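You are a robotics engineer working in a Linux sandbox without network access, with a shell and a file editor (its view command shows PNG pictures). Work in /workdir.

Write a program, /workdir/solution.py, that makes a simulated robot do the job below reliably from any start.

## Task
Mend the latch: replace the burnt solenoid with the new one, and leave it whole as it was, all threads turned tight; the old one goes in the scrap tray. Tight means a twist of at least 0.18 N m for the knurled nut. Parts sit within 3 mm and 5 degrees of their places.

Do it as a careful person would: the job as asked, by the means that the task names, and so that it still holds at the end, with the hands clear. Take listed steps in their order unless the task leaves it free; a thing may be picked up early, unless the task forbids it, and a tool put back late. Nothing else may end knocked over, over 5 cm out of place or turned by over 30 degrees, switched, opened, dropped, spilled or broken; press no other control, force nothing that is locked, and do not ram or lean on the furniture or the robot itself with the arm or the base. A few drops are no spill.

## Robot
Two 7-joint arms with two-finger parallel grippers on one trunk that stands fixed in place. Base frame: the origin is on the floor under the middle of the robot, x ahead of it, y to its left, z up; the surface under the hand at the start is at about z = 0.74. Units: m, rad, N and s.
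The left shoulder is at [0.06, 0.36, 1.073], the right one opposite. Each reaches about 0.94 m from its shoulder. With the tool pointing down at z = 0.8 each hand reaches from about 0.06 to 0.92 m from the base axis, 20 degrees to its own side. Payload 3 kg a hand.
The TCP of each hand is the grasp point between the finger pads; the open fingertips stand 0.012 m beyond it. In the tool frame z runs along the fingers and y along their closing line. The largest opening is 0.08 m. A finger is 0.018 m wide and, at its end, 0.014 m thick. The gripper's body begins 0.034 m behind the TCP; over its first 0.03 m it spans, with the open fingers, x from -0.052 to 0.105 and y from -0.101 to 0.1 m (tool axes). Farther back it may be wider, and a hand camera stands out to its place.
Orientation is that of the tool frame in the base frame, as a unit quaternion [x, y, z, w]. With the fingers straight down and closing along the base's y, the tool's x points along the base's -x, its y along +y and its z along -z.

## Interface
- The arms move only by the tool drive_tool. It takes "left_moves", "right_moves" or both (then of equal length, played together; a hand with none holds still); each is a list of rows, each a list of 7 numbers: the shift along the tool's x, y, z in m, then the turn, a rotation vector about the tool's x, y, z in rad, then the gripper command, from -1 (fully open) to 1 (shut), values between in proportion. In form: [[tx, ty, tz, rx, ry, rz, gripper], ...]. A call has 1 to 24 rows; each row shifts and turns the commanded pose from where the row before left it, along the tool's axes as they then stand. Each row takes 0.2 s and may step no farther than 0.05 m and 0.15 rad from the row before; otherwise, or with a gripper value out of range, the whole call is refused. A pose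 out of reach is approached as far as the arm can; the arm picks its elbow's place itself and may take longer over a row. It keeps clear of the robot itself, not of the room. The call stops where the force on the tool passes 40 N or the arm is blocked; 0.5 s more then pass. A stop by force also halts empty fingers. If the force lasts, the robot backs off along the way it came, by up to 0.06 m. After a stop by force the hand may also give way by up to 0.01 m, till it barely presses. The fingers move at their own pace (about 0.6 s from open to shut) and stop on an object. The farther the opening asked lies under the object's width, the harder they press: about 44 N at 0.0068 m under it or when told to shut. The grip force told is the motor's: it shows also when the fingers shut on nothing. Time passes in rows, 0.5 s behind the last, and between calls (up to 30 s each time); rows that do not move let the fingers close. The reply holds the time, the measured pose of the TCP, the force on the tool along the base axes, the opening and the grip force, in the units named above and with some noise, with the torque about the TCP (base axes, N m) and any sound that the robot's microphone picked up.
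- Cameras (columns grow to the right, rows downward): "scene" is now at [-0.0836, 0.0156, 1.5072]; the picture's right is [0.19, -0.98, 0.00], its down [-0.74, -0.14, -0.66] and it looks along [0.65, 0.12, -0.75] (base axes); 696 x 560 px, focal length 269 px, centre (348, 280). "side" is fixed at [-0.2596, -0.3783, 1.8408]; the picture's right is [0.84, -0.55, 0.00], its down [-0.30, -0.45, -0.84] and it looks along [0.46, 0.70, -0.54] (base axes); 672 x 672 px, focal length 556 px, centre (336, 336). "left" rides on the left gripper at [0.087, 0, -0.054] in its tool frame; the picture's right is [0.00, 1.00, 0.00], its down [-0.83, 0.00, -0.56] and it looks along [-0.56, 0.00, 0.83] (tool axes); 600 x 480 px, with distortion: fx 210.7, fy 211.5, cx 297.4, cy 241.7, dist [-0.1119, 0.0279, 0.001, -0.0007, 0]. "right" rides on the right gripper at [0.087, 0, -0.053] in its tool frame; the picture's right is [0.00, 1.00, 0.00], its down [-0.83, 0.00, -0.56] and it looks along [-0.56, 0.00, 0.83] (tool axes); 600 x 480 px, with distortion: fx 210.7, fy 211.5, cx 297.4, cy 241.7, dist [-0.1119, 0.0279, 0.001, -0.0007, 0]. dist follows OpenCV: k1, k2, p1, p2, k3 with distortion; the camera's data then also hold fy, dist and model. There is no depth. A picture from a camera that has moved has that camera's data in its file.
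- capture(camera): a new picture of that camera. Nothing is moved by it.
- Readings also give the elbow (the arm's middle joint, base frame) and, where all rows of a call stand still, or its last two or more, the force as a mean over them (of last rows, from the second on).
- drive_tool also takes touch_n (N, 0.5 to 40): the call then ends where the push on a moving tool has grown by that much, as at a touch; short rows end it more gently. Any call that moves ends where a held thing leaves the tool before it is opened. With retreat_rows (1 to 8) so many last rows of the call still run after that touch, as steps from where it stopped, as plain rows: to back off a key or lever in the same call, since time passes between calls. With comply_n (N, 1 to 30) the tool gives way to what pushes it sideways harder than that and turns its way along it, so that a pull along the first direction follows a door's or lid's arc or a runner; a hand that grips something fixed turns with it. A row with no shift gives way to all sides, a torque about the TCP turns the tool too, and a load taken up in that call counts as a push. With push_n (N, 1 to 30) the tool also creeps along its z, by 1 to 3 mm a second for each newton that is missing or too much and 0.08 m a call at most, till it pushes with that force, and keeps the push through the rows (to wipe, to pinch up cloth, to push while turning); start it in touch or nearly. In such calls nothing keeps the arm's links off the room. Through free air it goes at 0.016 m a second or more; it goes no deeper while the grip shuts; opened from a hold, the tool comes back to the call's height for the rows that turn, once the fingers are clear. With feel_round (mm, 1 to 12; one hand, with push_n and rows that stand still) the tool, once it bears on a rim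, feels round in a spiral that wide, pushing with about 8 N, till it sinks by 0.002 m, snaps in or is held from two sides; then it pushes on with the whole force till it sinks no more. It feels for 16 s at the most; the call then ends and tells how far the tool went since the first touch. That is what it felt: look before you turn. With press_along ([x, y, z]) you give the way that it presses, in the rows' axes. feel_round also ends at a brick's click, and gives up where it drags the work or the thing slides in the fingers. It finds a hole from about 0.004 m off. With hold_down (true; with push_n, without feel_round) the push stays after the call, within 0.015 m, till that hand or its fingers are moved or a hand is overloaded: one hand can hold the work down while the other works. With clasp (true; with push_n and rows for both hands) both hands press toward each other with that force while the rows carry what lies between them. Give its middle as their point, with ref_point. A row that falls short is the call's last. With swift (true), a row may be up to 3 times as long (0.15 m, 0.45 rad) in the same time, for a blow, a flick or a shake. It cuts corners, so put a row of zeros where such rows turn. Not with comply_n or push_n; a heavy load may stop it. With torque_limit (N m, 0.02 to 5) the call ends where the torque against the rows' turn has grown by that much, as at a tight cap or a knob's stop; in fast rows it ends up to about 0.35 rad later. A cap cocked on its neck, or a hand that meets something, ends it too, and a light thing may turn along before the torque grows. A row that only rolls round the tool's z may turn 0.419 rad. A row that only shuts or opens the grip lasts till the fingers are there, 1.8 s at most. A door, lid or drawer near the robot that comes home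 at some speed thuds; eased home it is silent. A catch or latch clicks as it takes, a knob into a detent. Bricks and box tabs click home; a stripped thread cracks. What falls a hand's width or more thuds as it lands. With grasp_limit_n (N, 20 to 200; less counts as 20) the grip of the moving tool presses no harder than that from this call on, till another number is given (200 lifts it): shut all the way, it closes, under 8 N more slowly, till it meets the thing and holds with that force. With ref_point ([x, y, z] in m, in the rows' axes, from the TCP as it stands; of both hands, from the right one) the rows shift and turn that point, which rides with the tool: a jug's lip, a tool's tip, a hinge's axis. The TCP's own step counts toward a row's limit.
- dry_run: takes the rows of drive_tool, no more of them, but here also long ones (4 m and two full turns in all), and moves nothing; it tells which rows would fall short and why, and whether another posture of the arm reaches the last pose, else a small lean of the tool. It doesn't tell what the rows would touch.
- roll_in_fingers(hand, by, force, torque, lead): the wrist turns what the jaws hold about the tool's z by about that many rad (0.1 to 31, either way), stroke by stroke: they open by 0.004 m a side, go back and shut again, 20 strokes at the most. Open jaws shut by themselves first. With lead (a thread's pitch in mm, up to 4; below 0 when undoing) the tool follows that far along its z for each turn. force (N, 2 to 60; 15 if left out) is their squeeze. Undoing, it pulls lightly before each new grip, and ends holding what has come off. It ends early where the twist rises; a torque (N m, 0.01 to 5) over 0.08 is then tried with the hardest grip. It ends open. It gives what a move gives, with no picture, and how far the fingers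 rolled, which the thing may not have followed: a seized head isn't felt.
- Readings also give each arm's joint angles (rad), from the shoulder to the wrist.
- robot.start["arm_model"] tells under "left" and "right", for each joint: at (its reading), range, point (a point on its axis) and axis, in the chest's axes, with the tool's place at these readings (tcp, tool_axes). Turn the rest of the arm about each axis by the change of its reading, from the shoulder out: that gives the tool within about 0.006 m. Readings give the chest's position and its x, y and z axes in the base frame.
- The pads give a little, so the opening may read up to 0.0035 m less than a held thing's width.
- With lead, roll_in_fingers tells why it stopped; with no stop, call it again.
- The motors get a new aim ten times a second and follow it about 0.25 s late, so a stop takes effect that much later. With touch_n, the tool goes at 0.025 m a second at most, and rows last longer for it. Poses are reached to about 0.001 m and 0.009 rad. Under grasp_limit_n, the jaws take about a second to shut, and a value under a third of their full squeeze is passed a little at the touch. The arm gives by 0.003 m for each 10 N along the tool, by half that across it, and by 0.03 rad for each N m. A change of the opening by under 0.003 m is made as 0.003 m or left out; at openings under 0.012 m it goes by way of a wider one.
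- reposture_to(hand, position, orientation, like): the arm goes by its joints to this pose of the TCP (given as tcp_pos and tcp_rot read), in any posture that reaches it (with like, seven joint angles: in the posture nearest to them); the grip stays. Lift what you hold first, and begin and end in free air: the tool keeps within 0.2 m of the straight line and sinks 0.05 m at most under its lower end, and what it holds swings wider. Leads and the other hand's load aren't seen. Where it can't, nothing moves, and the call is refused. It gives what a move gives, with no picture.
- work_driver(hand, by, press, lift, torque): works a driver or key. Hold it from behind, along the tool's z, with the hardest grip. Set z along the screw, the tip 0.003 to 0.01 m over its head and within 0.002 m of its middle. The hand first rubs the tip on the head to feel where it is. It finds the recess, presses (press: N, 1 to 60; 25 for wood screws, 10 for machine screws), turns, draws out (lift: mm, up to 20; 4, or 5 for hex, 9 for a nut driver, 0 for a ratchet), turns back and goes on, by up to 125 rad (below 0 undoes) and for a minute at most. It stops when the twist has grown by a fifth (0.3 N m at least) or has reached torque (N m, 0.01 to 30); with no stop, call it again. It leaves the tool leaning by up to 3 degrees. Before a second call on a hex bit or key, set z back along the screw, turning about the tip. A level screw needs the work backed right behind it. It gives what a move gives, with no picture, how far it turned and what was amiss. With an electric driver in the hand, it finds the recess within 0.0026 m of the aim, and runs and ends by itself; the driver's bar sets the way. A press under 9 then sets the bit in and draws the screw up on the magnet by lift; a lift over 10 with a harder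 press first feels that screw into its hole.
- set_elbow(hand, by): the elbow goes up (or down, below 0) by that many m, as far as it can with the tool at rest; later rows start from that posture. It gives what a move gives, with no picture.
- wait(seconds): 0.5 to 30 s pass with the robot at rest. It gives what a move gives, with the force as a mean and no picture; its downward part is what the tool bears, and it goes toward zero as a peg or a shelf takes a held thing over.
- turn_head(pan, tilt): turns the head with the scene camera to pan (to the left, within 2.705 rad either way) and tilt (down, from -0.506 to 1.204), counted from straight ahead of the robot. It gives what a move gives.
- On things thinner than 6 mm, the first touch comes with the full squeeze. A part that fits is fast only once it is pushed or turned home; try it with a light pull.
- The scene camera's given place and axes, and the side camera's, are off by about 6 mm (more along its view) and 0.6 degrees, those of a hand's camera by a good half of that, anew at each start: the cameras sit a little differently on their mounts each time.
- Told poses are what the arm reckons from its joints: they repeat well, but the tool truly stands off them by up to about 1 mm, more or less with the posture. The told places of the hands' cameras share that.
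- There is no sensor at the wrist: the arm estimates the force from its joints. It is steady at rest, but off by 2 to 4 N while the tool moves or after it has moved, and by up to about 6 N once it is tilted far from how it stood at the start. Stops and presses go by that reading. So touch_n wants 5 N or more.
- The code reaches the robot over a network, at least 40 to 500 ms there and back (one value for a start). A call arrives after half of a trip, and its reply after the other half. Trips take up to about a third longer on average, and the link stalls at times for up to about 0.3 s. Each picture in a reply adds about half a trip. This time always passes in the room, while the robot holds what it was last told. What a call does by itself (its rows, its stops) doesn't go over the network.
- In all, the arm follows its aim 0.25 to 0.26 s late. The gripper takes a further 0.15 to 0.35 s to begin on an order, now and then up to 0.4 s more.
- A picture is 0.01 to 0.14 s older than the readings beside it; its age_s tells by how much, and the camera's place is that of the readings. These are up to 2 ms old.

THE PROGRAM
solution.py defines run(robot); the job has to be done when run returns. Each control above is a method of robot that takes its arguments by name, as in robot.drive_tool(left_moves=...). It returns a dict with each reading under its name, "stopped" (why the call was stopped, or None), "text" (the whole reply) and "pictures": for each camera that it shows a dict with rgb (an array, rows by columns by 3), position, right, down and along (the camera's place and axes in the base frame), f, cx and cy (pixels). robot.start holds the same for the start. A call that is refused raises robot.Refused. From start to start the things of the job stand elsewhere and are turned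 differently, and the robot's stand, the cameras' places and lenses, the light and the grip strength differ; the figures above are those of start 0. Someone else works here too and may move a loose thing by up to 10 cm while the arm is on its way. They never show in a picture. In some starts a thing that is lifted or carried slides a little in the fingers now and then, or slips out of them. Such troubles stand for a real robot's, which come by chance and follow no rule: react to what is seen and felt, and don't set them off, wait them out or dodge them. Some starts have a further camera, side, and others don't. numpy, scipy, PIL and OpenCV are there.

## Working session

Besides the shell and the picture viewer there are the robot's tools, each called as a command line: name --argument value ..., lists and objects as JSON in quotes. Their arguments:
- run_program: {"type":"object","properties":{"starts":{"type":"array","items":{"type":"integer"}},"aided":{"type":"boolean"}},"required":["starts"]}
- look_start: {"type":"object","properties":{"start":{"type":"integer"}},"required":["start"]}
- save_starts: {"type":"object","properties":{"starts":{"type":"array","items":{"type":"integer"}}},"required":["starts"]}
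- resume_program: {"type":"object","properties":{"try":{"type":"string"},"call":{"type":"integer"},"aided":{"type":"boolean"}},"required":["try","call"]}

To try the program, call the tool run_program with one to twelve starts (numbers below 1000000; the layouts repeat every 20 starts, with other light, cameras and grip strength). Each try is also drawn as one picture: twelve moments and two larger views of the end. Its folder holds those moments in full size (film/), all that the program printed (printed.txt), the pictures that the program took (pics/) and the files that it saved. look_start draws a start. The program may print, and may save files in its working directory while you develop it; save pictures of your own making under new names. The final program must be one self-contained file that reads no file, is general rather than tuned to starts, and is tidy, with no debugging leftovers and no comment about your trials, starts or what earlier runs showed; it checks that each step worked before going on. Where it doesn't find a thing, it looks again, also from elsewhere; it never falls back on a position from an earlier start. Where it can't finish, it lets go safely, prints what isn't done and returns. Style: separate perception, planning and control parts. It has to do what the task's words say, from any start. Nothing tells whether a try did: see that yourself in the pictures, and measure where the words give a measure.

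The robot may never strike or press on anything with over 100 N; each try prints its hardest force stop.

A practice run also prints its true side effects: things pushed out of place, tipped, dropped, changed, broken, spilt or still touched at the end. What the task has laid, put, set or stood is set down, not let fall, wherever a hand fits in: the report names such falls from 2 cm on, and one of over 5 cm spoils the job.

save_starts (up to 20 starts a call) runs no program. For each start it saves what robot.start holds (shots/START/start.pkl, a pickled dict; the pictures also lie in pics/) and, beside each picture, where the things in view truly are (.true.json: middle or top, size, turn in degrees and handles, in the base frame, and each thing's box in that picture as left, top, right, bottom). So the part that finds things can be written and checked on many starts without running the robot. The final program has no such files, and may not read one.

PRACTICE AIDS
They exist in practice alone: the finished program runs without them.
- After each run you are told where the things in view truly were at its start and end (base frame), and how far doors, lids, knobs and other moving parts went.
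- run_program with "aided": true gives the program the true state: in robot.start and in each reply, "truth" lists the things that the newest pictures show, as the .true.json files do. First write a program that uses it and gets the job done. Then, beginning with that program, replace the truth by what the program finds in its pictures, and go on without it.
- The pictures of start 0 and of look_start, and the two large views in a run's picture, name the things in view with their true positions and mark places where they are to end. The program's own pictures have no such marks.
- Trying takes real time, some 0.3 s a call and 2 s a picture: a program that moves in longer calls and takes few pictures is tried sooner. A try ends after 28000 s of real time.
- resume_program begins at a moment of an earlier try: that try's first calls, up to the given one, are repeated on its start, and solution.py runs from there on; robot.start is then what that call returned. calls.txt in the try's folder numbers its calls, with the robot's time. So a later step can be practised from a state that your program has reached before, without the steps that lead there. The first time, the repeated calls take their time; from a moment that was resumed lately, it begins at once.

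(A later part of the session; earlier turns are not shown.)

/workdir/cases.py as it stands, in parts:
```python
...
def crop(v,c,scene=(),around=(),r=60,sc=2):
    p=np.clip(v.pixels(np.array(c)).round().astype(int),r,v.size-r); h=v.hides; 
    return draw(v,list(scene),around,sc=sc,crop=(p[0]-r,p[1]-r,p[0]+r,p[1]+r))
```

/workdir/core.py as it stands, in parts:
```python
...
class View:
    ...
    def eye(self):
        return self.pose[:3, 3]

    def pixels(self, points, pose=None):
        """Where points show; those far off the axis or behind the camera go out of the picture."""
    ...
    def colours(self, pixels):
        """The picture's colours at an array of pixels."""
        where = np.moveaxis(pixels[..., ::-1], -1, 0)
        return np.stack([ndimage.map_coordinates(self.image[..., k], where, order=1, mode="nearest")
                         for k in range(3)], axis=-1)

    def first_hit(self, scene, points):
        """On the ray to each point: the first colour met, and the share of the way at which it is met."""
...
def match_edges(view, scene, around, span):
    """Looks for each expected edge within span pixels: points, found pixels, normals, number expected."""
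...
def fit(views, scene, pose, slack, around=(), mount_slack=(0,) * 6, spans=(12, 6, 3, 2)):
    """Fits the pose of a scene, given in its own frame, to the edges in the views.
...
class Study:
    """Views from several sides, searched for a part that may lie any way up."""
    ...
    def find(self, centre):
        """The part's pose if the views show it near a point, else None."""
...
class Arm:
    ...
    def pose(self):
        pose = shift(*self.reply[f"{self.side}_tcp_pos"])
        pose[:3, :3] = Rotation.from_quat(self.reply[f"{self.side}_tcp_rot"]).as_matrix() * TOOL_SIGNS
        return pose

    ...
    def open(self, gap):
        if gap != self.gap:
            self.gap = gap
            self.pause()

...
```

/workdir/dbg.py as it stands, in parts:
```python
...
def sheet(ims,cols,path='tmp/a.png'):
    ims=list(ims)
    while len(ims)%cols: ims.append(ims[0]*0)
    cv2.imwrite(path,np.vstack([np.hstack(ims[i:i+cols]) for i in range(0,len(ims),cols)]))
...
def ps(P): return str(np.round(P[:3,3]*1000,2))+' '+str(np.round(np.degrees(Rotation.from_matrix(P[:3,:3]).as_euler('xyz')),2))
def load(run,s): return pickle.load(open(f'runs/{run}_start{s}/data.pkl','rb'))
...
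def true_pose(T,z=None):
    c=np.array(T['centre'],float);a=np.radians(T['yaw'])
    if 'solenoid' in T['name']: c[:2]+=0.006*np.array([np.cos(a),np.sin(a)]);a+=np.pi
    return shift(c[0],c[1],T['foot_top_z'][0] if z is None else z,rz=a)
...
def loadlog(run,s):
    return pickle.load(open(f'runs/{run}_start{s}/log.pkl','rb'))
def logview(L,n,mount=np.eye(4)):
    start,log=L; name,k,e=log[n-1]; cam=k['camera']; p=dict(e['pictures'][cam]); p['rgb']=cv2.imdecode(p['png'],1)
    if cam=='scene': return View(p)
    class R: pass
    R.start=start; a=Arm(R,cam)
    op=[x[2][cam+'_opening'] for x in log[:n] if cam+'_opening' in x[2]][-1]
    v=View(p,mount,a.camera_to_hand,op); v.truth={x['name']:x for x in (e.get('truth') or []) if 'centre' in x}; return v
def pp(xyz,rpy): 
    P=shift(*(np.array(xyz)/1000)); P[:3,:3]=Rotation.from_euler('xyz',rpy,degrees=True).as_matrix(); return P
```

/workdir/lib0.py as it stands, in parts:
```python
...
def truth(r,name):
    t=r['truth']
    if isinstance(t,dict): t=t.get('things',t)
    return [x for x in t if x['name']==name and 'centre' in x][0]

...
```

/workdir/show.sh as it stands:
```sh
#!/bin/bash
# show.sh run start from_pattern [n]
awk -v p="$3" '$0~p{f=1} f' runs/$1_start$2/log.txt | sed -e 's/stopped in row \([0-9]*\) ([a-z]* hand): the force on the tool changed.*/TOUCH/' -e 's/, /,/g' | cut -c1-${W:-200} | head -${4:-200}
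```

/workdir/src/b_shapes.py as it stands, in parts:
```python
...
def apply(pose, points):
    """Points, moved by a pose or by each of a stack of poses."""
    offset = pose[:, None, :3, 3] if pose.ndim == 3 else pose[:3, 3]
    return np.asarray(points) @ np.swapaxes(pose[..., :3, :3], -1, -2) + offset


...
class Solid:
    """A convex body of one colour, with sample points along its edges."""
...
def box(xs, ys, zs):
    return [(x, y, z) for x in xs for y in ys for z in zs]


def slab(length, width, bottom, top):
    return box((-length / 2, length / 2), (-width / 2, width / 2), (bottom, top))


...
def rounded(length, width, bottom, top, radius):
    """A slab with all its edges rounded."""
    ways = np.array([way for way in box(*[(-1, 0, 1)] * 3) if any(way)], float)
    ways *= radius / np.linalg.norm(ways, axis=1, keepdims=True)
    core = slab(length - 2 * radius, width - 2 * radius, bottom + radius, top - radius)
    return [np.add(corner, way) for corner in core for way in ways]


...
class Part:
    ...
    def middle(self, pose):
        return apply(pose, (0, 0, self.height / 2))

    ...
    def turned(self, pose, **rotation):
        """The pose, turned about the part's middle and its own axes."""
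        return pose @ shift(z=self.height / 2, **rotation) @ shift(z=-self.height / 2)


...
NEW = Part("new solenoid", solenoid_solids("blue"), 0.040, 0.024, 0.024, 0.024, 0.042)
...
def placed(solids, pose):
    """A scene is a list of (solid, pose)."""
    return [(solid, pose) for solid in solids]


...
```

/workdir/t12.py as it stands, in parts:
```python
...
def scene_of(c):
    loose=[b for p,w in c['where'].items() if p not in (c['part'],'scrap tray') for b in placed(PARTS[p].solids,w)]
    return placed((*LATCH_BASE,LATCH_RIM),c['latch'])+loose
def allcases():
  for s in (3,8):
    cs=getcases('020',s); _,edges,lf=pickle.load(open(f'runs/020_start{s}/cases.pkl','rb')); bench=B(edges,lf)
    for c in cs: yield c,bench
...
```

```bash
cd /workdir && W=230 ./show.sh 021 6 '>> install cover' 110
```

```text
>> install cover
>> locate cover
#641 t1270.7 drive r 5  [0.568,-0.1534,0.8543] [-0.1,-0.1,-67.6] F [-1.6,-0.5,0.0] Tz -0.06 o 0.0794 0.1  
#642 capture right
#643 t1272.8 drive r 5  [0.5686,-0.1537,0.8545] [-0.3,0.1,22.1] F [-1.1,0.3,-0.1] Tz -0.04 o 0.0794 0.0  
#644 capture right
#645 t1275.0 drive r 5  [0.5681,-0.1535,0.855] [-0.0,0.3,112.3] F [-1.4,-0.1,0.4] Tz -0.14 o 0.0794 0.0  
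#646 capture right
#647 t1277.1 drive r 5  [0.5679,-0.1533,0.8542] [0.2,0.2,-157.6] F [-1.0,0.3,0.6] Tz -0.04 o 0.0794 0.1  
#648 capture right
#649 t1279.4 set_e r  {'hand': 'right','by': 0.2} [0.5683,-0.1534,0.8552] [0.0,0.0,-157.7] F [-0.4,-0.4,0.6] Tz 0.01 o 0.0794 0.2  
     spots [[0.563,-0.163,0.76]]
     rough_pose [ 0.563 -0.163  0.76 ] 0.79
     fit green [572.7,-159.8,776.4][168.7,-0.6,-112.8] -> [568.5,-152.8,772.0][179.9,0.0,-113.2] sup 0.93 mount [0.6,0.5,1.9][0.2,-0.5,0.7]
     hole_sign 0.0
     hole_sign 2.08
     find cover [568.4,-152.7,740.0][0.0,-0.0,-113.2]
     sits False
>> pick cover
     proper_grasp right [0.0,0.0,-18.0][0.0,0.0,0.0] w0.052 g0.08 True rest [0.0,0.0,0.0][0.0,0.0,0.0]
#650 t1287.7 drive r 18  [0.5683,-0.1534,0.7982] [-0.1,0.1,66.7] F [-0.8,-0.9,1.2] Tz 0.01 o 0.0794 0.1  
#651 capture right
     fit green [568.4,-152.7,740.0][-0.0,0.0,66.8] -> [568.4,-152.4,740.0][-0.0,0.0,66.7] sup 0.99
     colour_share cover 0.99
     fit green [569.1,-150.5,740.0][0.0,0.0,67.5] -> [568.4,-152.4,740.0][0.0,0.0,66.7] sup 0.99
#652 t1289.3 drive r 2  [0.5683,-0.1525,0.7996] [-0.1,0.1,66.7] F [-0.7,-0.8,0.6] Tz 0.04 o 0.0794 0.1  
#653 t1290.5 drive r 2  [0.5682,-0.1526,0.7984] [-0.1,0.1,66.7] F [-0.4,-0.8,0.9] Tz 0.07 o 0.0794 0.1  
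#654 t1294.0 drive r 14 {'touch_n': 8.0} [0.5683,-0.1526,0.7586] [-0.1,0.1,66.7] F [-0.6,-0.8,-0.1] Tz 0.19 o 0.0794 0.0  
#655 t1295.9 drive r 1 {'grasp_limit_n': 50} [0.5682,-0.1527,0.7585] [-0.1,0.1,66.7] F [-0.4,-0.8,-0.1] Tz 0.16 o 0.0516 42.3  
#656 capture right
     fit green [569.2,-152.1,758.2][-0.2,0.1,66.9] -> [568.1,-152.0,758.2][-0.2,0.1,66.7] sup 0.61
     in_fingers {'resting': True} [-0.4,1.1,-18.0][0.0,0.0,-0.2]
#657 t1297.4 drive r 2  [0.568,-0.1532,0.7677] [-0.1,0.1,66.7] F [-1.5,-0.4,-0.9] Tz -0.23 o 0.0516 42.1  
      TRUTH {'latch c': ([0.568,-0.154,0.765],-113.0,0)}
#658 capture right
     fit green [568.9,-152.4,767.9][-0.1,0.1,66.9] -> [568.9,-152.4,768.4][-0.1,0.4,66.9] sup 0.90
     fit green [568.9,-152.4,759.9][-0.1,0.1,66.9] -> [568.9,-152.4,768.4][-0.1,0.4,66.9] sup 0.90
     fit green [568.9,-152.4,751.9][-0.1,0.1,66.9] -> [568.9,-152.4,768.4][-0.1,0.4,66.9] sup 0.90
     in_fingers {'resting': False} [-0.5,1.1,-17.5][-0.0,0.3,-0.2]
>> insert
#659 t1301.1 drive r 12  [0.4486,-0.0477,0.8208] [0.4,0.1,89.5] F [0.7,-1.9,-1.3] Tz -0.06 o 0.0516 41.5  
      TRUTH {'latch c': ([0.449,-0.048,0.818],-90.0,0)}
#660 capture right
     fit green [449.6,-46.9,820.6][0.3,0.1,89.5] -> [449.6,-46.9,821.2][0.3,0.3,89.5] sup 0.85
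     fit green [449.6,-46.9,812.6][0.3,0.1,89.5] -> [449.6,-46.9,821.2][0.3,0.3,89.5] sup 0.85
     fit green [449.6,-47.0,804.6][0.3,0.1,89.5] -> [449.6,-46.9,821.1][0.3,0.3,89.5] sup 0.85
     in_fingers {'resting': False} [-0.5,1.1,-17.5][-0.0,0.2,-0.2]
#661 t1302.8 drive r 2  [0.4486,-0.0477,0.8208] [0.4,0.1,89.5] F [0.7,-1.9,-1.2] Tz -0.06 o 0.0516 41.9  
      TRUTH {'latch c': ([0.449,-0.049,0.818],-90.0,0)}
#662 t1303.9 drive r 2  [0.4496,-0.0477,0.8203] [-0.1,0.1,89.4] F [-0.6,-0.8,-0.6] Tz -0.12 o 0.0516 41.4  
      TRUTH {'latch c': ([0.45,-0.049,0.818],-90.0,0)}
#663 t1305.0 drive r 2  [0.4487,-0.048,0.8203] [-0.1,-0.4,89.9] F [-1.1,-1.2,-0.5] Tz 0.01 o 0.0516 41.7  
      TRUTH {'latch c': ([0.449,-0.049,0.818],-90.0,0)}
#664 t1309.6 drive r 18 {'touch_n': 8.0} [0.4484,-0.0478,0.7715] [-0.1,-0.1,89.7] F [-0.6,-0.1,-0.1] Tz -0.02 o 0.0516 41.5  TOUCH
      TRUTH {'latch c': ([0.448,-0.048,0.769],-90.0,0)}
#665 t1310.7 drive r 1  [0.4484,-0.0478,0.7715] [-0.2,-0.2,89.7] F [-0.3,0.0,0.2] Tz 0.01 o 0.0796 0.0  
#666 t1312.1 drive r 3  [0.4485,-0.0485,0.8118] [-0.2,-0.2,89.8] F [-0.8,-0.2,1.0] Tz -0.18 o 0.0796 0.1  
>> locate cover
#667 t1316.4 drive r 18  [0.4467,-0.0487,0.8681] [-0.2,0.4,-140.7] F [-1.6,-0.7,-0.2] Tz -0.16 o 0.0796 0.1  
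#668 capture right
#669 t1318.5 drive r 5  [0.4472,-0.0486,0.8682] [-0.3,0.1,128.9] F [-2.5,-0.4,0.4] Tz -0.1 o 0.0796 0.0  
#670 capture right
#671 t1320.8 drive r 5  [0.4469,-0.0487,0.868] [0.1,-0.4,39.2] F [-1.5,-0.6,-0.3] Tz -0.19 o 0.0796 0.1  
#672 capture right
#673 t1322.9 drive r 5  [0.4471,-0.0488,0.8681] [0.3,0.1,-51.2] F [-0.6,-1.3,-0.4] Tz -0.04 o 0.0796 0.1  
#674 capture right
     spots [[0.448,-0.048,0.76]]
     rough_pose [ 0.448 -0.048  0.76 ] 0.87
     fit green [441.1,-47.8,787.8][153.9,-2.8,88.3] -> [442.4,-47.7,787.5][158.5,-0.5,89.3] sup 0.66 mount [0.6,0.5,1.9][0.2,-0.5,0.7]
     hole_sign 0.0
     hole_sign -0.82
     find cover [442.4,-47.7,787.5][158.5,-0.5,89.3]
     sits False
!! install the cover does not sit in its place
>> let_go
>> install cover
>> locate cover
#675 t1328.4 drive r 2  [0.4473,-0.0488,0.8719] [0.3,0.1,-51.0] F [-0.7,-0.3,-0.2] Tz -0.12 o 0.0796 0.1  
#676 capture right
#677 t1330.5 drive r 5  [0.4476,-0.0485,0.8714] [0.1,-0.1,39.3] F [-0.8,-0.1,-0.4] Tz -0.07 o 0.0796 0.0  
#678 capture right
#679 t1332.7 drive r 5  [0.4474,-0.0482,0.871] [-0.2,-0.2,129.3] F [-0.7,-0.6,-0.1] Tz -0.04 o 0.0796 0.1  
#680 capture right
#681 t1334.9 drive r 5  [0.4473,-0.0485,0.8717] [-0.2,0.4,-140.8] F [-1.1,-0.9,-0.1] Tz -0.12 o 0.0796 0.1  
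#682 capture right
     spots [[0.448,-0.048,0.76]]
     rough_pose [ 0.448 -0.048  0.76 ] 0.89
     fit green [451.9,-47.6,785.3][173.5,-0.2,-91.1] -> [448.6,-47.7,785.0][-179.7,-0.0,-90.6] sup 0.96 mount [0.6,0.5,1.9][0.2,-0.5,0.7]
     hole_sign 0.0
     hole_sign 2.26
     find cover [448.7,-47.7,753.0][0.3,-0.0,-90.6]
     sits True
>> pick cover
     proper_grasp right [0.0,0.0,-18.0][0.0,0.0,0.0] w0.052 g0.08 True rest [0.0,0.0,0.0][0.0,0.0,0.0]
#683 t1343.8 drive r 18  [0.4476,-0.0478,0.8121] [-0.3,-0.3,89.6] F [-0.6,-0.3,0.2] Tz 0.09 o 0.0796 0.1  
#684 t1344.9 drive r 2  [0.448,-0.0484,0.812] [0.2,0.2,89.2] F [-0.4,0.0,1.1] Tz -0.02 o 0.0796 0.0  
#685 t1346.1 drive r 2  [0.448,-0.0484,0.812] [0.1,0.2,89.2] F [-0.4,0.1,1.1] Tz -0.01 o 0.0796 0.0  
#686 t1349.6 drive r 14 {'touch_n': 8.0} [0.4478,-0.0481,0.7714] [-0.2,-0.0,89.5] F [-1.3,-1.2,1.5] Tz 0.12 o 0.0796 0.0  
#687 t1351.5 drive r 1 {'grasp_limit_n': 50} [0.4478,-0.0482,0.7715] [-0.1,-0.1,89.5] F [-1.1,-1.3,1.5] Tz 0.08 o 0.0516 42.1  
#688 t1354.2 drive r 10  [0.4478,-0.0486,0.8201] [-0.1,-0.1,89.5] F [-1.6,0.4,-1.3] Tz -0.26 o 0.0516 42.1  
      TRUTH {'latch c': ([0.448,-0.049,0.818],-90.0,0)}
#689 capture right
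     fit green [448.5,-47.6,820.2][-0.2,-0.0,89.6] -> [448.5,-47.6,820.7][-0.2,-1.9,89.6] sup 0.43
     fit green [448.5,-47.6,812.2][-0.2,-0.0,89.6] -> [448.5,-47.6,820.6][-0.2,-1.9,89.6] sup 0.42
     fit green [448.5,-47.6,804.2][-0.2,-0.0,89.6] -> [448.5,-47.6,820.5][-0.2,-2.2,89.6] sup 0.38
     in_fingers {'resting': False} None
>> insert
#690 t1356.1 drive r 3  [0.4475,-0.0486,0.8207] [-0.1,-0.1,89.5] F [-1.1,0.1,-0.9] Tz -0.19 o 0.0516 42.4  
#691 capture right
     fit green [448.5,-47.5,820.9][-0.2,-0.0,89.6] -> [448.5,-47.5,821.2][-0.2,-1.8,89.6] sup 0.39
```

```bash
cd /workdir && W=200 ./show.sh 021 6 '>> install new' 22; cat cases.py
```

```text
>> install new solenoid
>> locate new solenoid
#116 t227.8 drive l 10  [0.359,0.399,1.0794] [0.0,0.0,0.1] F [0.2,0.6,0.0] Tz -0.06 o 0.0794 0.0  
#117 t231.1 drive r 12  [0.3759,-0.0634,0.8274] [0.3,-0.0,-46.9] F [0.9,-1.5,-0.3] Tz -0.06 o 0.0796 0.0  
#118 capture right
#119 t233.2 drive r 5  [0.3761,-0.0638,0.8278] [0.2,-0.1,43.4] F [-0.9,-1.5,-0.7] Tz -0.15 o 0.0796 0.1  
#120 capture right
#121 t235.3 drive r 5  [0.3765,-0.0635,0.8268] [-0.2,-0.2,133.2] F [-0.8,-0.1,0.1] Tz -0.06 o 0.0796 0.1  
#122 capture right
#123 t237.5 drive r 5  [0.3761,-0.0634,0.8268] [0.1,-0.0,-136.7] F [-1.3,0.0,0.2] Tz -0.04 o 0.0796 0.1  
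#124 capture right
#125 t240.3 set_e r  {'hand': 'right','by': 0.2} [0.3762,-0.0631,0.8271] [0.0,0.1,-136.9] F [-1.7,-0.5,0.3] Tz -0.09 o 0.0796 0.0  
     spots [[0.377,-0.064,0.76]]
     rough_pose [ 0.377 -0.064  0.76 ] 0.84
     fit blue [373.3,-75.2,748.7][-58.1,1.5,-27.9] -> [372.9,-77.0,751.5][-77.5,0.4,-27.8] sup 0.68 mount [0.6,0.5,1.9][0.2,-0.5,0.7]
     find new solenoid [372.9,-77.0,751.5][-77.5,0.4,-27.8]
     sits False
>> pick new solenoid
     righting_grasp right [0.0,-12.0,-8.0][-90.0,0.0,0.0] w0.024 g0.036 False rest [0.0,-12.0,12.0][-90.0,0.0,0.0]
#126 t244.3 drive r 1  [0.3762,-0.0632,0.8271] [0.1,-0.0,-136.9] F [-1.6,-0.8,0.3] Tz -0.18 o 0.0359 0.0  
#127 t248.7 drive r 18  [0.3745,-0.0692,0.8112] [6.6,0.1,86.0] F [-0.9,0.0,1.3] Tz -0.15 o 0.0359 0.1  
#128 t252.8 drive r 17  [0.3724,-0.0744,0.7987] [12.6,0.4,-27.6] F [-0.3,-0.9,0.8] Tz -0.1 o 0.0359 0.0  
from dbg import *
PARTS={p.name:p for p in (NUT,COVER,NEW,OLD,TRAY)}
def getcases(run,s):
    L=loadlog(run,s); cs,edges,lf=pickle.load(open(f'runs/{run}_start{s}/cases.pkl','rb'))
    for i,c in enumerate(cs):
        c['views']=[logview(L,n,c['mount']) for n in c['ns']]; c['high']=logview(L,c['hi'],c['mount']); c['P']=PARTS[c['part']]; c['id']=f'{s}/{i}'
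    return cs
def crop(v,c,scene=(),around=(),r=60,sc=2):
    p=np.clip(v.pixels(np.array(c)).round().astype(int),r,v.size-r); h=v.hides; 
    return draw(v,list(scene),around,sc=sc,crop=(p[0]-r,p[1]-r,p[0]+r,p[1]+r))
```

```bash
cd /workdir && grep -n "fit dark" runs/021_start6/log.txt | cut -c1-200 | head -4; cat > t14.py <<'EOF'
from cases import *
L=loadlog('021',6); mount=pp([0.6,0.5,1.9],[0.2,-0.5,0.7])
views=[logview(L,n,mount) for n in (118,120,122,124)]
t=views[0].truth['solenoid']; P=true_pose(t); print(t['centre'],ps(P))
ims=[crop(v,t['centre'],(),r=50,sc=4) for v in views]
f=fit(views,placed(NEW.solids,np.eye(4)),P,(0.003,)*3+(0.1,)*3,spans=(5,3,2)); print(ps(f.pose),f.support)
ims+=[crop(v,t['centre'],placed(NEW.solids,f.pose),r=50,sc=4) for v in views]
for k in range(4):
    g=fit(views,placed(NEW.solids,np.eye(4)),NEW.turned(P,rx=k*np.pi/2),(0.003,)*3+(0.1,)*3,spans=(5,3,2)); print(k,ps(g.pose),g.support)
sheet(ims,4)
EOF
python3 t14.py
```

```text
7:     fit dark [447.2, -46.1, 740.0][0.0, 0.0, 90.0] -> [446.3, -47.5, 740.0][0.0, 0.0, 90.2] sup 0.94
14:     fit dark [446.3, -47.5, 740.0][0.0, 0.0, 90.2] -> [448.0, -48.1, 740.0][0.0, 0.0, 89.5] sup 0.92 mount [0.4, 0.1, 2.1][0.2, -0.4, 0.6]
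20:     fit dark [448.0, -48.1, 740.2][0.0, 0.0, 89.5] -> [447.9, -48.1, 740.2][0.0, 0.0, 89.4] sup 0.92 mount [0.6, 0.5, 1.9][0.2, -0.5, 0.7]
154:     fit dark [447.9, -48.1, 740.2][0.0, 0.0, 89.4] -> [447.9, -48.1, 740.2][0.0, 0.0, 89.4] sup 0.81 mount [4.5, -3.5, -4.0][-0.4, -0.7, 0.7]
[0.374, -0.065, 0.752] [379.3  -67.82 740.  ] [  0.   0. 152.]
[379.06 -66.33 741.29] [ -2.05   0.29 151.07] 0.6961538461538461
0 [379.06 -66.33 741.29] [ -2.05   0.29 151.07] 0.6961538461538461
1 [372.7  -77.27 751.8 ] [ 7.9460e+01 -4.0000e-02  1.5131e+02] 0.6666666666666666
2 [380.01 -66.84 764.9 ] [-179.98   -2.75  153.05] 0.4452054794520548
3 [384.76 -55.64 753.33] [-87.09   0.17 152.35] 0.8162393162393162
```

View /workdir/tmp/a.png

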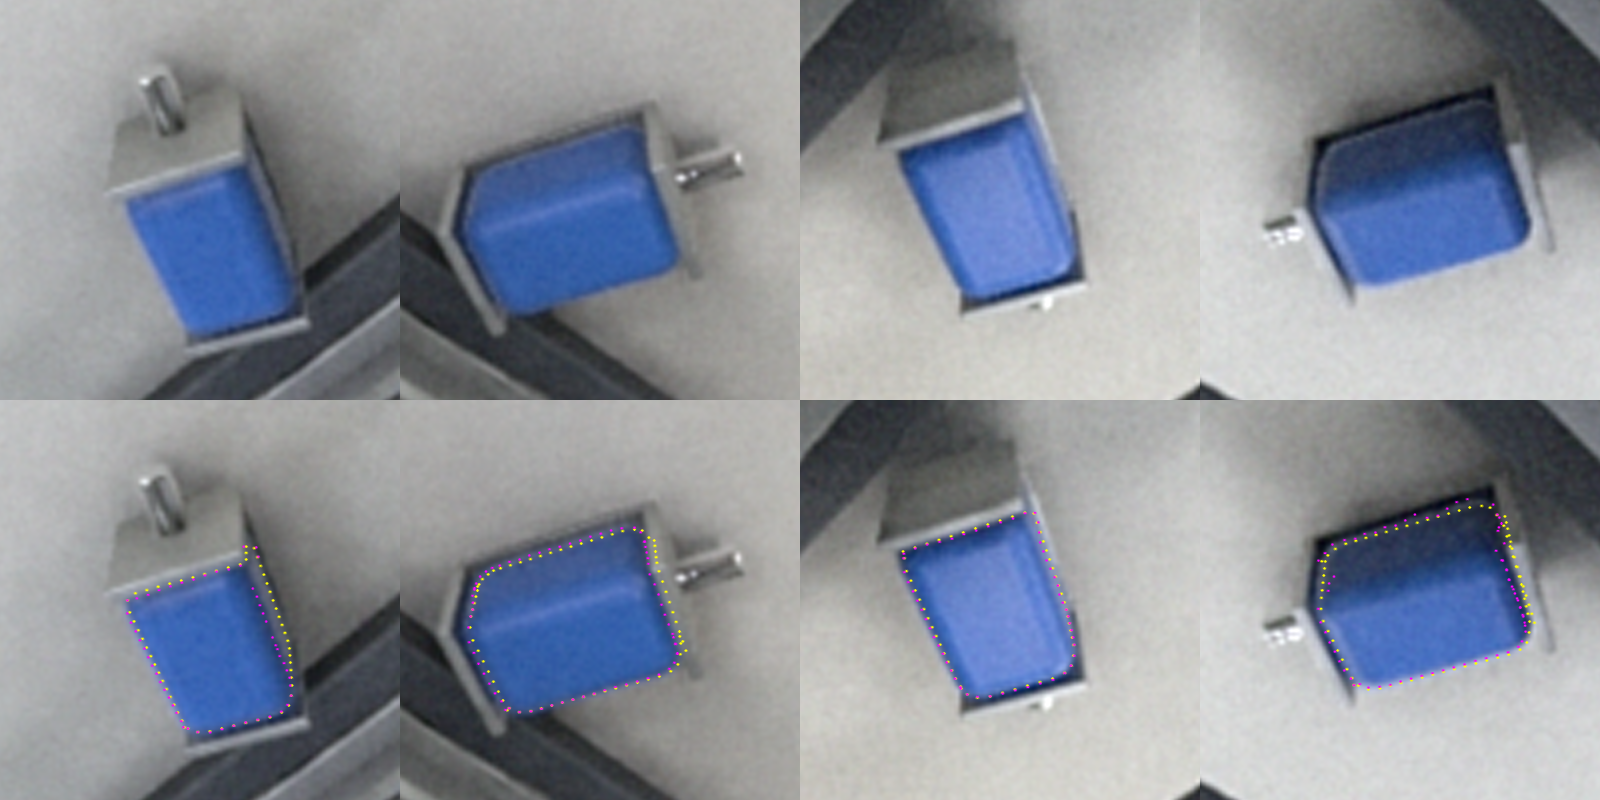

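```bash
cd /workdir && grep -n "capture\|^>> locate\|find new\|fit dark" runs/021_start0/log.txt | sed -n '8,50p' | cut -c1-170 | tr '\n' ';'; cat > t15.py <<'EOF'
from cases import *
from t12 import allcases
from scipy.optimize import minimize
L=loadlog('021',6); mount=pp([0.6,0.5,1.9],[0.2,-0.5,0.7])
sets=[]
views=[logview(L,n,mount) for n in (118,120,122,124)]
sets.append((views,true_pose(views[0].truth['solenoid'])))
def solids(p):
    a,b,lo,hi,r,e=p
    return (Solid('blue', rounded(a, b, lo, hi, r), 0.001),
            Solid("steel", box((-0.020, -e), (-0.012, 0.012), (0, 0.024)), 0.002),
            Solid("steel", box((e, 0.020), (-0.012, 0.012), (0, 0.024)), 0.002),
            Solid("steel", slab(0.036, 0.024, 0, 0.002), 0.002))
def cost(p,show=False):
    tot=0
    for views,P in sets:
        m=placed(solids(p),np.eye(4))
        f=fit(views,m,P,(0.003,0.003,0,0,0,0.1),spans=(5,3,3))
        d=[];n=0
        for v in views:
            pts,px,nr,c=match_edges(v,[(s,f.pose@q) for s,q in m],(),4); d+=list(np.sum((v.pixels(pts)-px)*nr,axis=1)); n+=c
        d=np.array(d); tot+=1-np.sum(1/(1+(d/0.8)**2))/n
        if show: print(ps(f.pose),f.support,np.median(d),np.std(d))
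    return tot
p=np.array([0.034,0.022,0.002,0.0235,0.004,0.018]); best=cost(p,True); print(best)
for step in (0.001,0.0005,0.00025):
    imp=True
    while imp:
        imp=False
        for k in range(6):
            for s in (-1,1):
                q=p.copy(); q[k]+=s*step
                if q[4]<0.0005: continue
                c=cost(q)
                if c<best-1e-3: best,p,imp=c,q,True
    print(step,np.round(p*1000,2),best)
cost(p,True)
EOF
python3 t15.py
```

```text
20:     fit dark [547.2, 51.5, 739.6][0.0, 0.0, 89.9] -> [547.2, 51.5, 739.6][0.0, 0.0, 89.9] sup 0.96 mount [2.2, -0.7, -1.6][0.0, 0.0, 0.3];22:>> locate nut;110:>> locate cover;127:>> locate cover;130:#85 capture right;132:#87 capture right;134:#89 capture right;136:#91 capture right;153:#98 capture right;169:#104 capture right;179:#109 capture left;182:#112 capture left;183:     fit dark [547.2, 51.5, 739.6][0.0, 0.0, 89.9] -> [547.2, 51.5, 739.6][0.0, 0.0, 89.9] sup 1.00 mount [-0.6, -3.0, -9.6][-0.9, -0.6, 0.2];185:#114 capture left;190:>> locate burnt solenoid;205:#123 capture left;220:#130 capture left;226:>> locate new solenoid;230:#134 capture right;232:#136 capture right;234:#138 capture right;236:#140 capture right;241:     find new solenoid [652.9, 17.1, 740.0][-0.0, 0.0, 55.7];251:#144 capture right;260:#149 capture right;265:#151 capture right;273:#153 capture right;290:>> locate new solenoid;293:#163 capture right;295:#165 capture right;297:#167 capture right;299:#169 capture right;303:     find new solenoid [547.4, 13.6, 754.0][0.0, -0.2, -92.0];306:>> locate cover;308:#171 capture right;310:#173 capture right;312:#175 capture right;314:#177 capture right;325:#179 capture right;334:#184 capture right;339:#186 capture right;347:#188 capture right;366:>> locate cover;[378.66 -66.57 740.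  ] [  0.     0.   150.16] 0.5991735537190083 0.25253755463539734 1.5536543675967038
0.5474548379167223
0.001 [36.  23.   3.  23.5  4.  17. ] 0.34850524621133716
0.0005 [36.  23.   2.5 24.   4.5 16.5] 0.2936001002155689
0.00025 [36.   23.    2.75 24.    4.5  16.5 ] 0.2919978373966172
[378.78 -66.61 740.  ] [  0.     0.   151.18] 0.8350785340314136 0.048841019914595996 1.198247928819712
```

```bash
cd /workdir && cat > t15.py <<'EOF'
from cases import *
from t12 import allcases, scene_of
L=loadlog('021',6); mount=pp([0.6,0.5,1.9],[0.2,-0.5,0.7])
sets=[]
views=[logview(L,n,mount) for n in (118,120,122,124)]
sets.append((views,true_pose(views[0].truth['solenoid']),()))
L=loadlog('021',0); mount=pp([2.2,-0.7,-1.6],[0,0,0.3])
views=[logview(L,n,mount) for n in (134,136,138,140)]
sets.append((views,true_pose(views[0].truth['solenoid']),()))
for c,bench in allcases():
    if c['P'] is NEW:
        t=c['truth'][c['part']]; P=Study(c['views'],NEW,scene_of(c),bench).find(np.array(t['centre'])); print(c['id'],ps(P),t['tilt']); sets.append((c['views'],P,scene_of(c)))
pickle.dump(sets,open('tmp/newsets.pkl','wb'))
ims=[]
for views,P,ar in sets[1:5]: ims+=[crop(v,NEW.middle(P),(),r=50,sc=4) for v in views]
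sheet(ims,4)
EOF
python3 t15.py
```

```text
3/7 [482.65  -0.91 752.  ] [-90.    -0.   -86.12] 90
3/8 [497.05  13.74 752.  ] [-90.    -0.    58.05] 90
3/9 [411.34   7.53 761.7 ] [  9.79 -16.6  -34.5 ] 20
3/10 [390.35 -59.12 747.89] [  -7.68   16.39 -112.99] 17
3/11 [409.91  13.09 766.63] [-8.979e+01  8.000e-02  8.940e+01] 90
3/12 [ 2.9441e+02 -6.0000e-01  7.6400e+02] [180.     0.    19.53] 180
```

View /workdir/tmp/a.png

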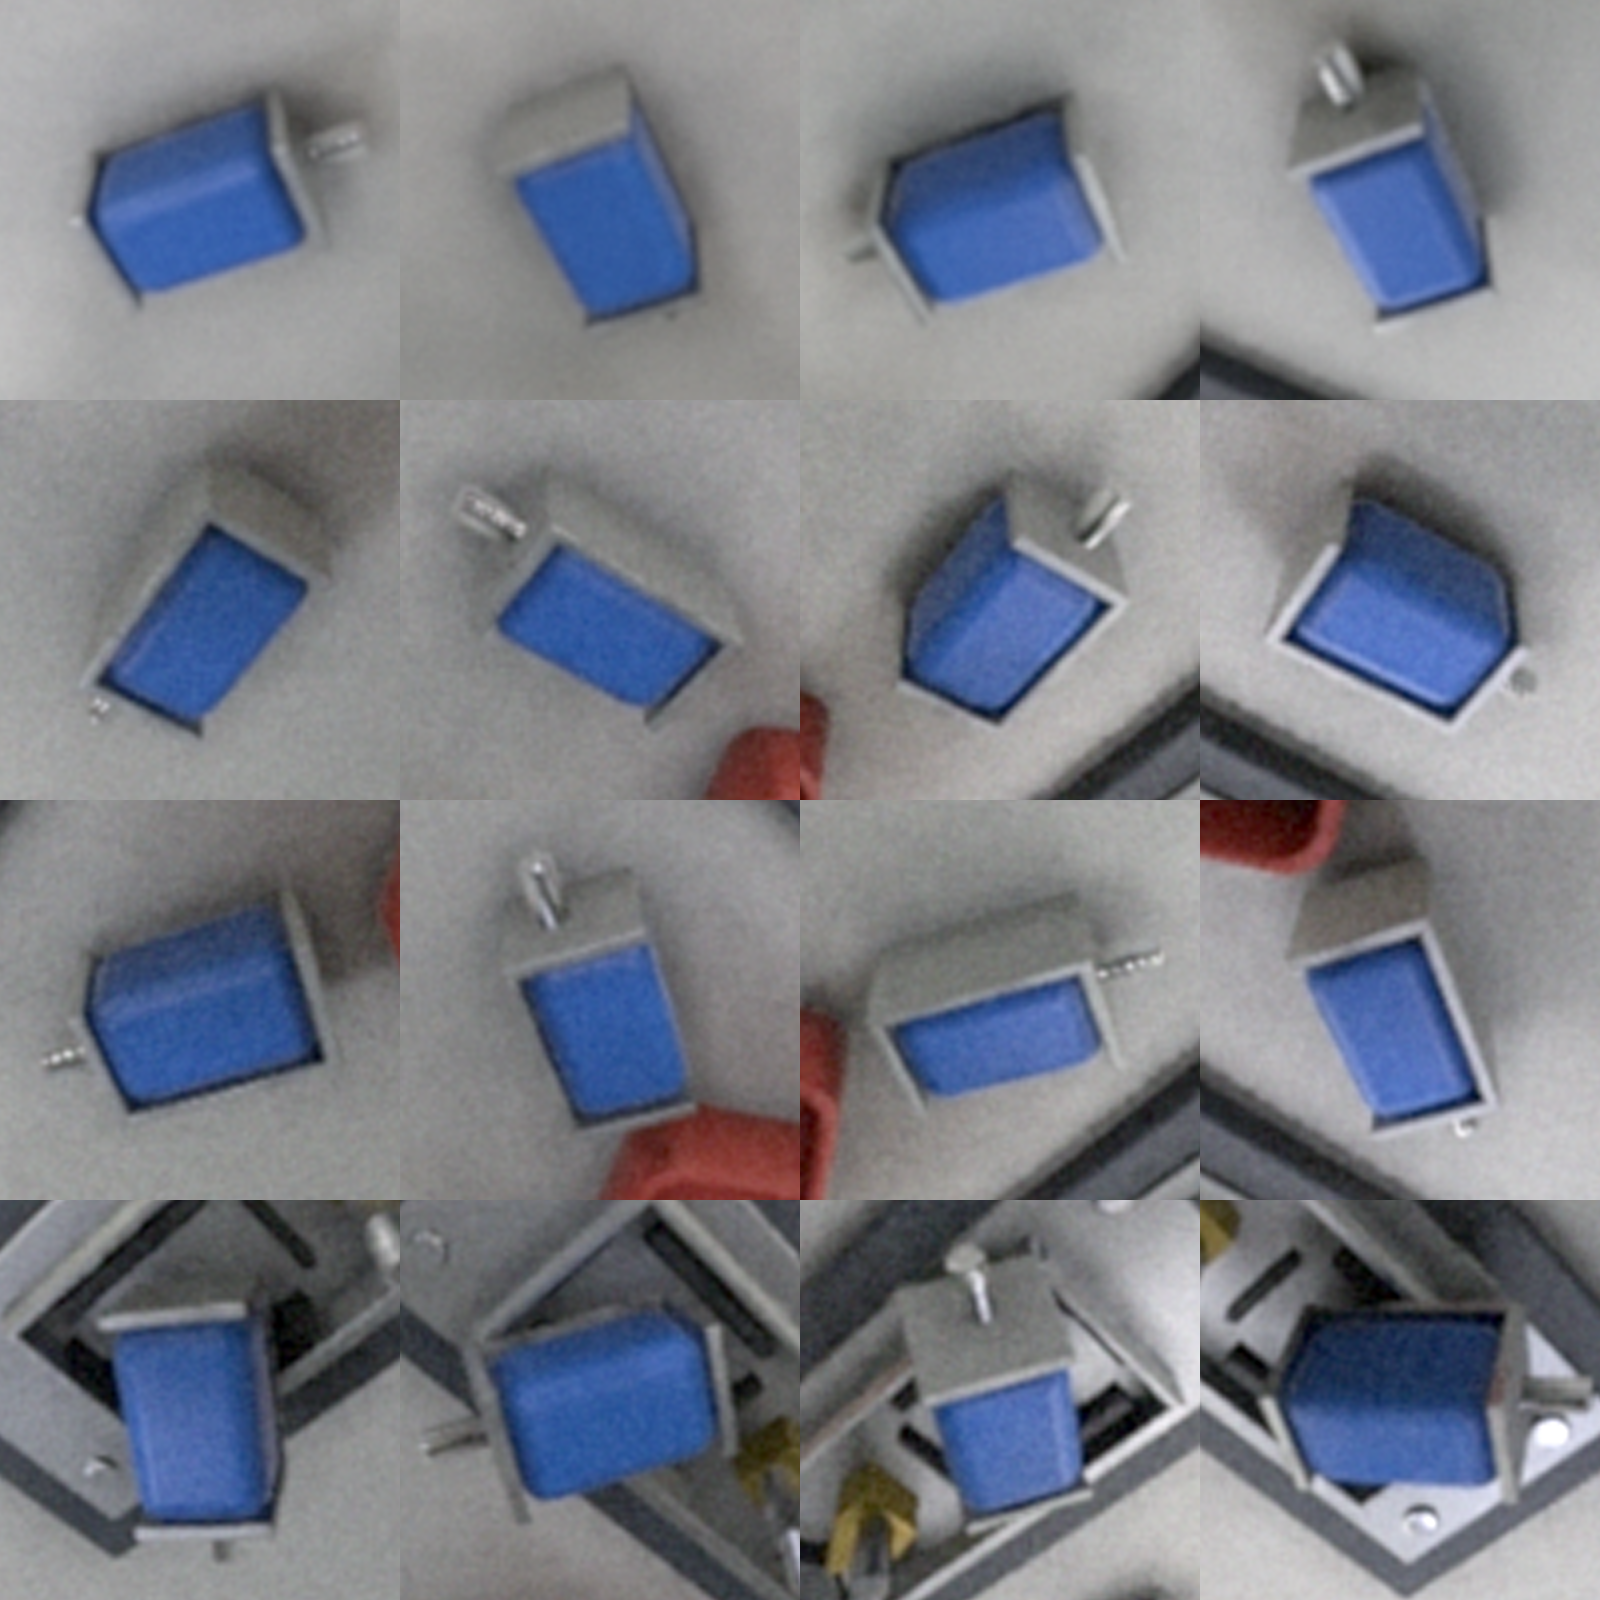

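```bash
cd /workdir && cat > t16.py <<'EOF'
from cases import *
sets=pickle.load(open('tmp/newsets.pkl','rb'))
def solids(p):
    a,b,lo,hi,r,e,t,w=p
    return (Solid('blue', rounded(a, b, lo, hi, r), 0.002),
            Solid("steel", box((-0.020, -e), (-w, w), (0, 0.024)), 0.002),
            Solid("steel", box((e, 0.020), (-w, w), (0, 0.024)), 0.002),
            Solid("steel", slab(0.036, 2*w, 0, t), 0.002))
def cost(p,show=False):
    tot=0
    m=placed(solids(p),np.eye(4))
    for views,P,ar in sets[:4]+sets[-1:]:
        f=fit(views,m,P,(0.003,0.003,0.003,0.1,0.1,0.1),spans=(4,3))
        d=[];n=0
        for v in views:
            pts,px,nr,c=match_edges(v,[(s,f.pose@q) for s,q in m],(),3); d+=list(np.sum((v.pixels(pts)-px)*nr,axis=1)); n+=c
        d=np.array(d); tot+=1-np.sum(1/(1+(d/0.8)**2))/n
        if show: print(ps(f.pose),round(f.support,2),np.median(d).round(2),np.std(d).round(2))
    return tot
p=np.array([0.034,0.022,0.002,0.0235,0.004,0.018,0.002,0.012]); best=cost(p,True); print(best)
for step in (0.001,0.0005):
    imp=True
    while imp:
        imp=False
        for k in range(7):
            for s in (-1,1):
                q=p.copy(); q[k]+=s*step
                if q[4]<0.0005: continue
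                c=cost(q)
                if c<best-3e-3: best,p,imp=c,q,True
    print(step,np.round(p*1000,2),best)
cost(p,True)
for views,P,ar in sets:
    out=[]
    for k in range(4):
        Q=NEW.turned(P,rx=k*np.pi/2); pts=apply(Q,box(np.linspace(-0.011,0.011,5),np.linspace(-0.005,0.005,3),(0.0005,))); n=-Q[:3,2]; vals=[]
        for v in views:
            ray=v.eye-pts; c=(ray@n)/np.linalg.norm(ray,axis=1); ok=(c>0.25)&(v.first_hit(ar,pts)[1]>0.99)
            if ok.sum()>4:
                rgb=np.median(v.colours(v.pixels(pts[ok])),axis=0); vals.append((round(float(c.mean()),2),round(float((rgb[2]-rgb[0])/rgb.max()),2),round(float(rgb.max()),2)))
        out.append(vals)
    print(ps(P)); [print('    ',o) for o in out]
EOF
time python3 t16.py
```

```text
[379.  -66.5 741.3] [ -1.47   0.25 151.  ] 0.71 -0.1 1.27
[652.68  17.33 740.72] [ 1.32 -0.36 55.63] 0.77 -0.16 0.97
[482.62  -0.89 752.64] [-86.56   0.56 -86.18] 0.93 -0.07 0.71
[497.04  13.72 753.09] [-90.79   1.91  58.1 ] 0.83 0.01 0.87
[ 2.9449e+02 -4.1000e-01  7.6426e+02] [179.31   0.56  19.52] 0.98 0.26 0.5
1.6648994353214999
0.001 [35.  23.   2.  23.5  4.  17.   2.  12. ] 1.172163021054221
0.0005 [35.  22.5  1.5 23.5  4.  17.   2.  12. ] 1.0938309155318118
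[379.06 -66.16 740.65] [-2.1000e+00 -8.0000e-02  1.5205e+02] 0.82 0.01 0.97
[653.48  16.92 740.13] [-1.620e+00 -5.000e-02  5.532e+01] 0.94 -0.08 0.55
[482.35  -0.87 752.09] [-89.24   0.66 -86.03] 0.96 -0.08 0.57
[497.4   14.22 752.68] [-92.03   0.26  59.02] 0.91 -0.05 0.63
[ 2.9408e+02 -5.5000e-01  7.6457e+02] [179.24   0.39  19.83] 0.95 0.04 0.51
[379.3  -67.82 740.  ] [  0.   0. 152.]
     []
     [(0.45, 0.62, 0.74)]
     [(0.79, 0.77, 1.08), (0.81, 0.78, 0.97), (0.82, 0.59, 1.32), (0.8, 0.72, 1.17)]
     [(0.48, 0.55, 0.4)]
[653.56  16.09 740.  ] [ 0.  0. 55.]
     []
     [(0.47, 0.64, 0.73)]
     [(0.79, 0.78, 1.02), (0.81, 0.79, 0.91), (0.81, 0.71, 1.05), (0.8, 0.69, 1.07)]
     [(0.45, 0.64, 0.54)]
[482.65  -0.91 752.  ] [-90.    -0.   -86.12]
     [(0.32, -0.01, 0.68)]
     []
     [(0.31, 0.51, 0.51), (0.44, 0.58, 0.5)]
     [(0.84, 0.76, 0.83), (0.81, 0.79, 0.91), (0.77, 0.63, 1.04), (0.79, 0.66, 1.21)]
[497.05  13.74 752.  ] [-90.    -0.    58.05]
     [(0.51, -0.01, 0.6)]
     []
     [(0.44, 0.58, 0.5)]
     [(0.83, 0.78, 0.86), (0.79, 0.78, 0.88), (0.78, 0.64, 1.04), (0.82, 0.66, 1.07)]
[411.34   7.53 761.7 ] [  9.79 -16.6  -34.5 ]
     []
     [(0.64, 0.74, 0.37)]
     [(0.91, 0.66, 0.96), (0.87, 0.79, 0.89), (0.58, 0.63, 1.04), (0.62, 0.66, 1.01)]
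     [(0.37, 0.68, 0.57)]
[390.35 -59.12 747.89] [  -7.68   16.39 -112.99]
     []
     [(0.35, 0.5, 0.57)]
     [(0.57, 0.74, 0.97), (0.88, 0.79, 0.93), (0.89, 0.7, 1.07), (0.59, 0.68, 1.07)]
     [(0.57, 0.69, 0.72), (0.28, 0.59, 0.67)]
[409.91  13.09 766.63] [-8.979e+01  8.000e-02  8.940e+01]
     [(0.36, -0.03, 0.16), (0.26, 0.06, 0.26)]
     []
     [(0.42, 0.78, 0.58), (0.33, 0.76, 0.65)]
     [(0.76, 0.75, 0.85), (0.77, 0.8, 0.83), (0.8, 0.67, 0.99), (0.79, 0.57, 1.01)]
[ 2.9441e+02 -6.0000e-01  7.6400e+02] [180.     0.    19.53]
     [(0.8, 0.11, 0.79), (0.84, 0.03, 0.53), (0.81, 0.03, 0.93), (0.77, 0.11, 1.44)]
     [(0.31, 0.55, 0.82)]
     []
     [(0.41, 0.64, 0.5), (0.32, 0.5, 0.5)]
real	0m14.626s
user	0m14.694s
sys	0m0.116s
```

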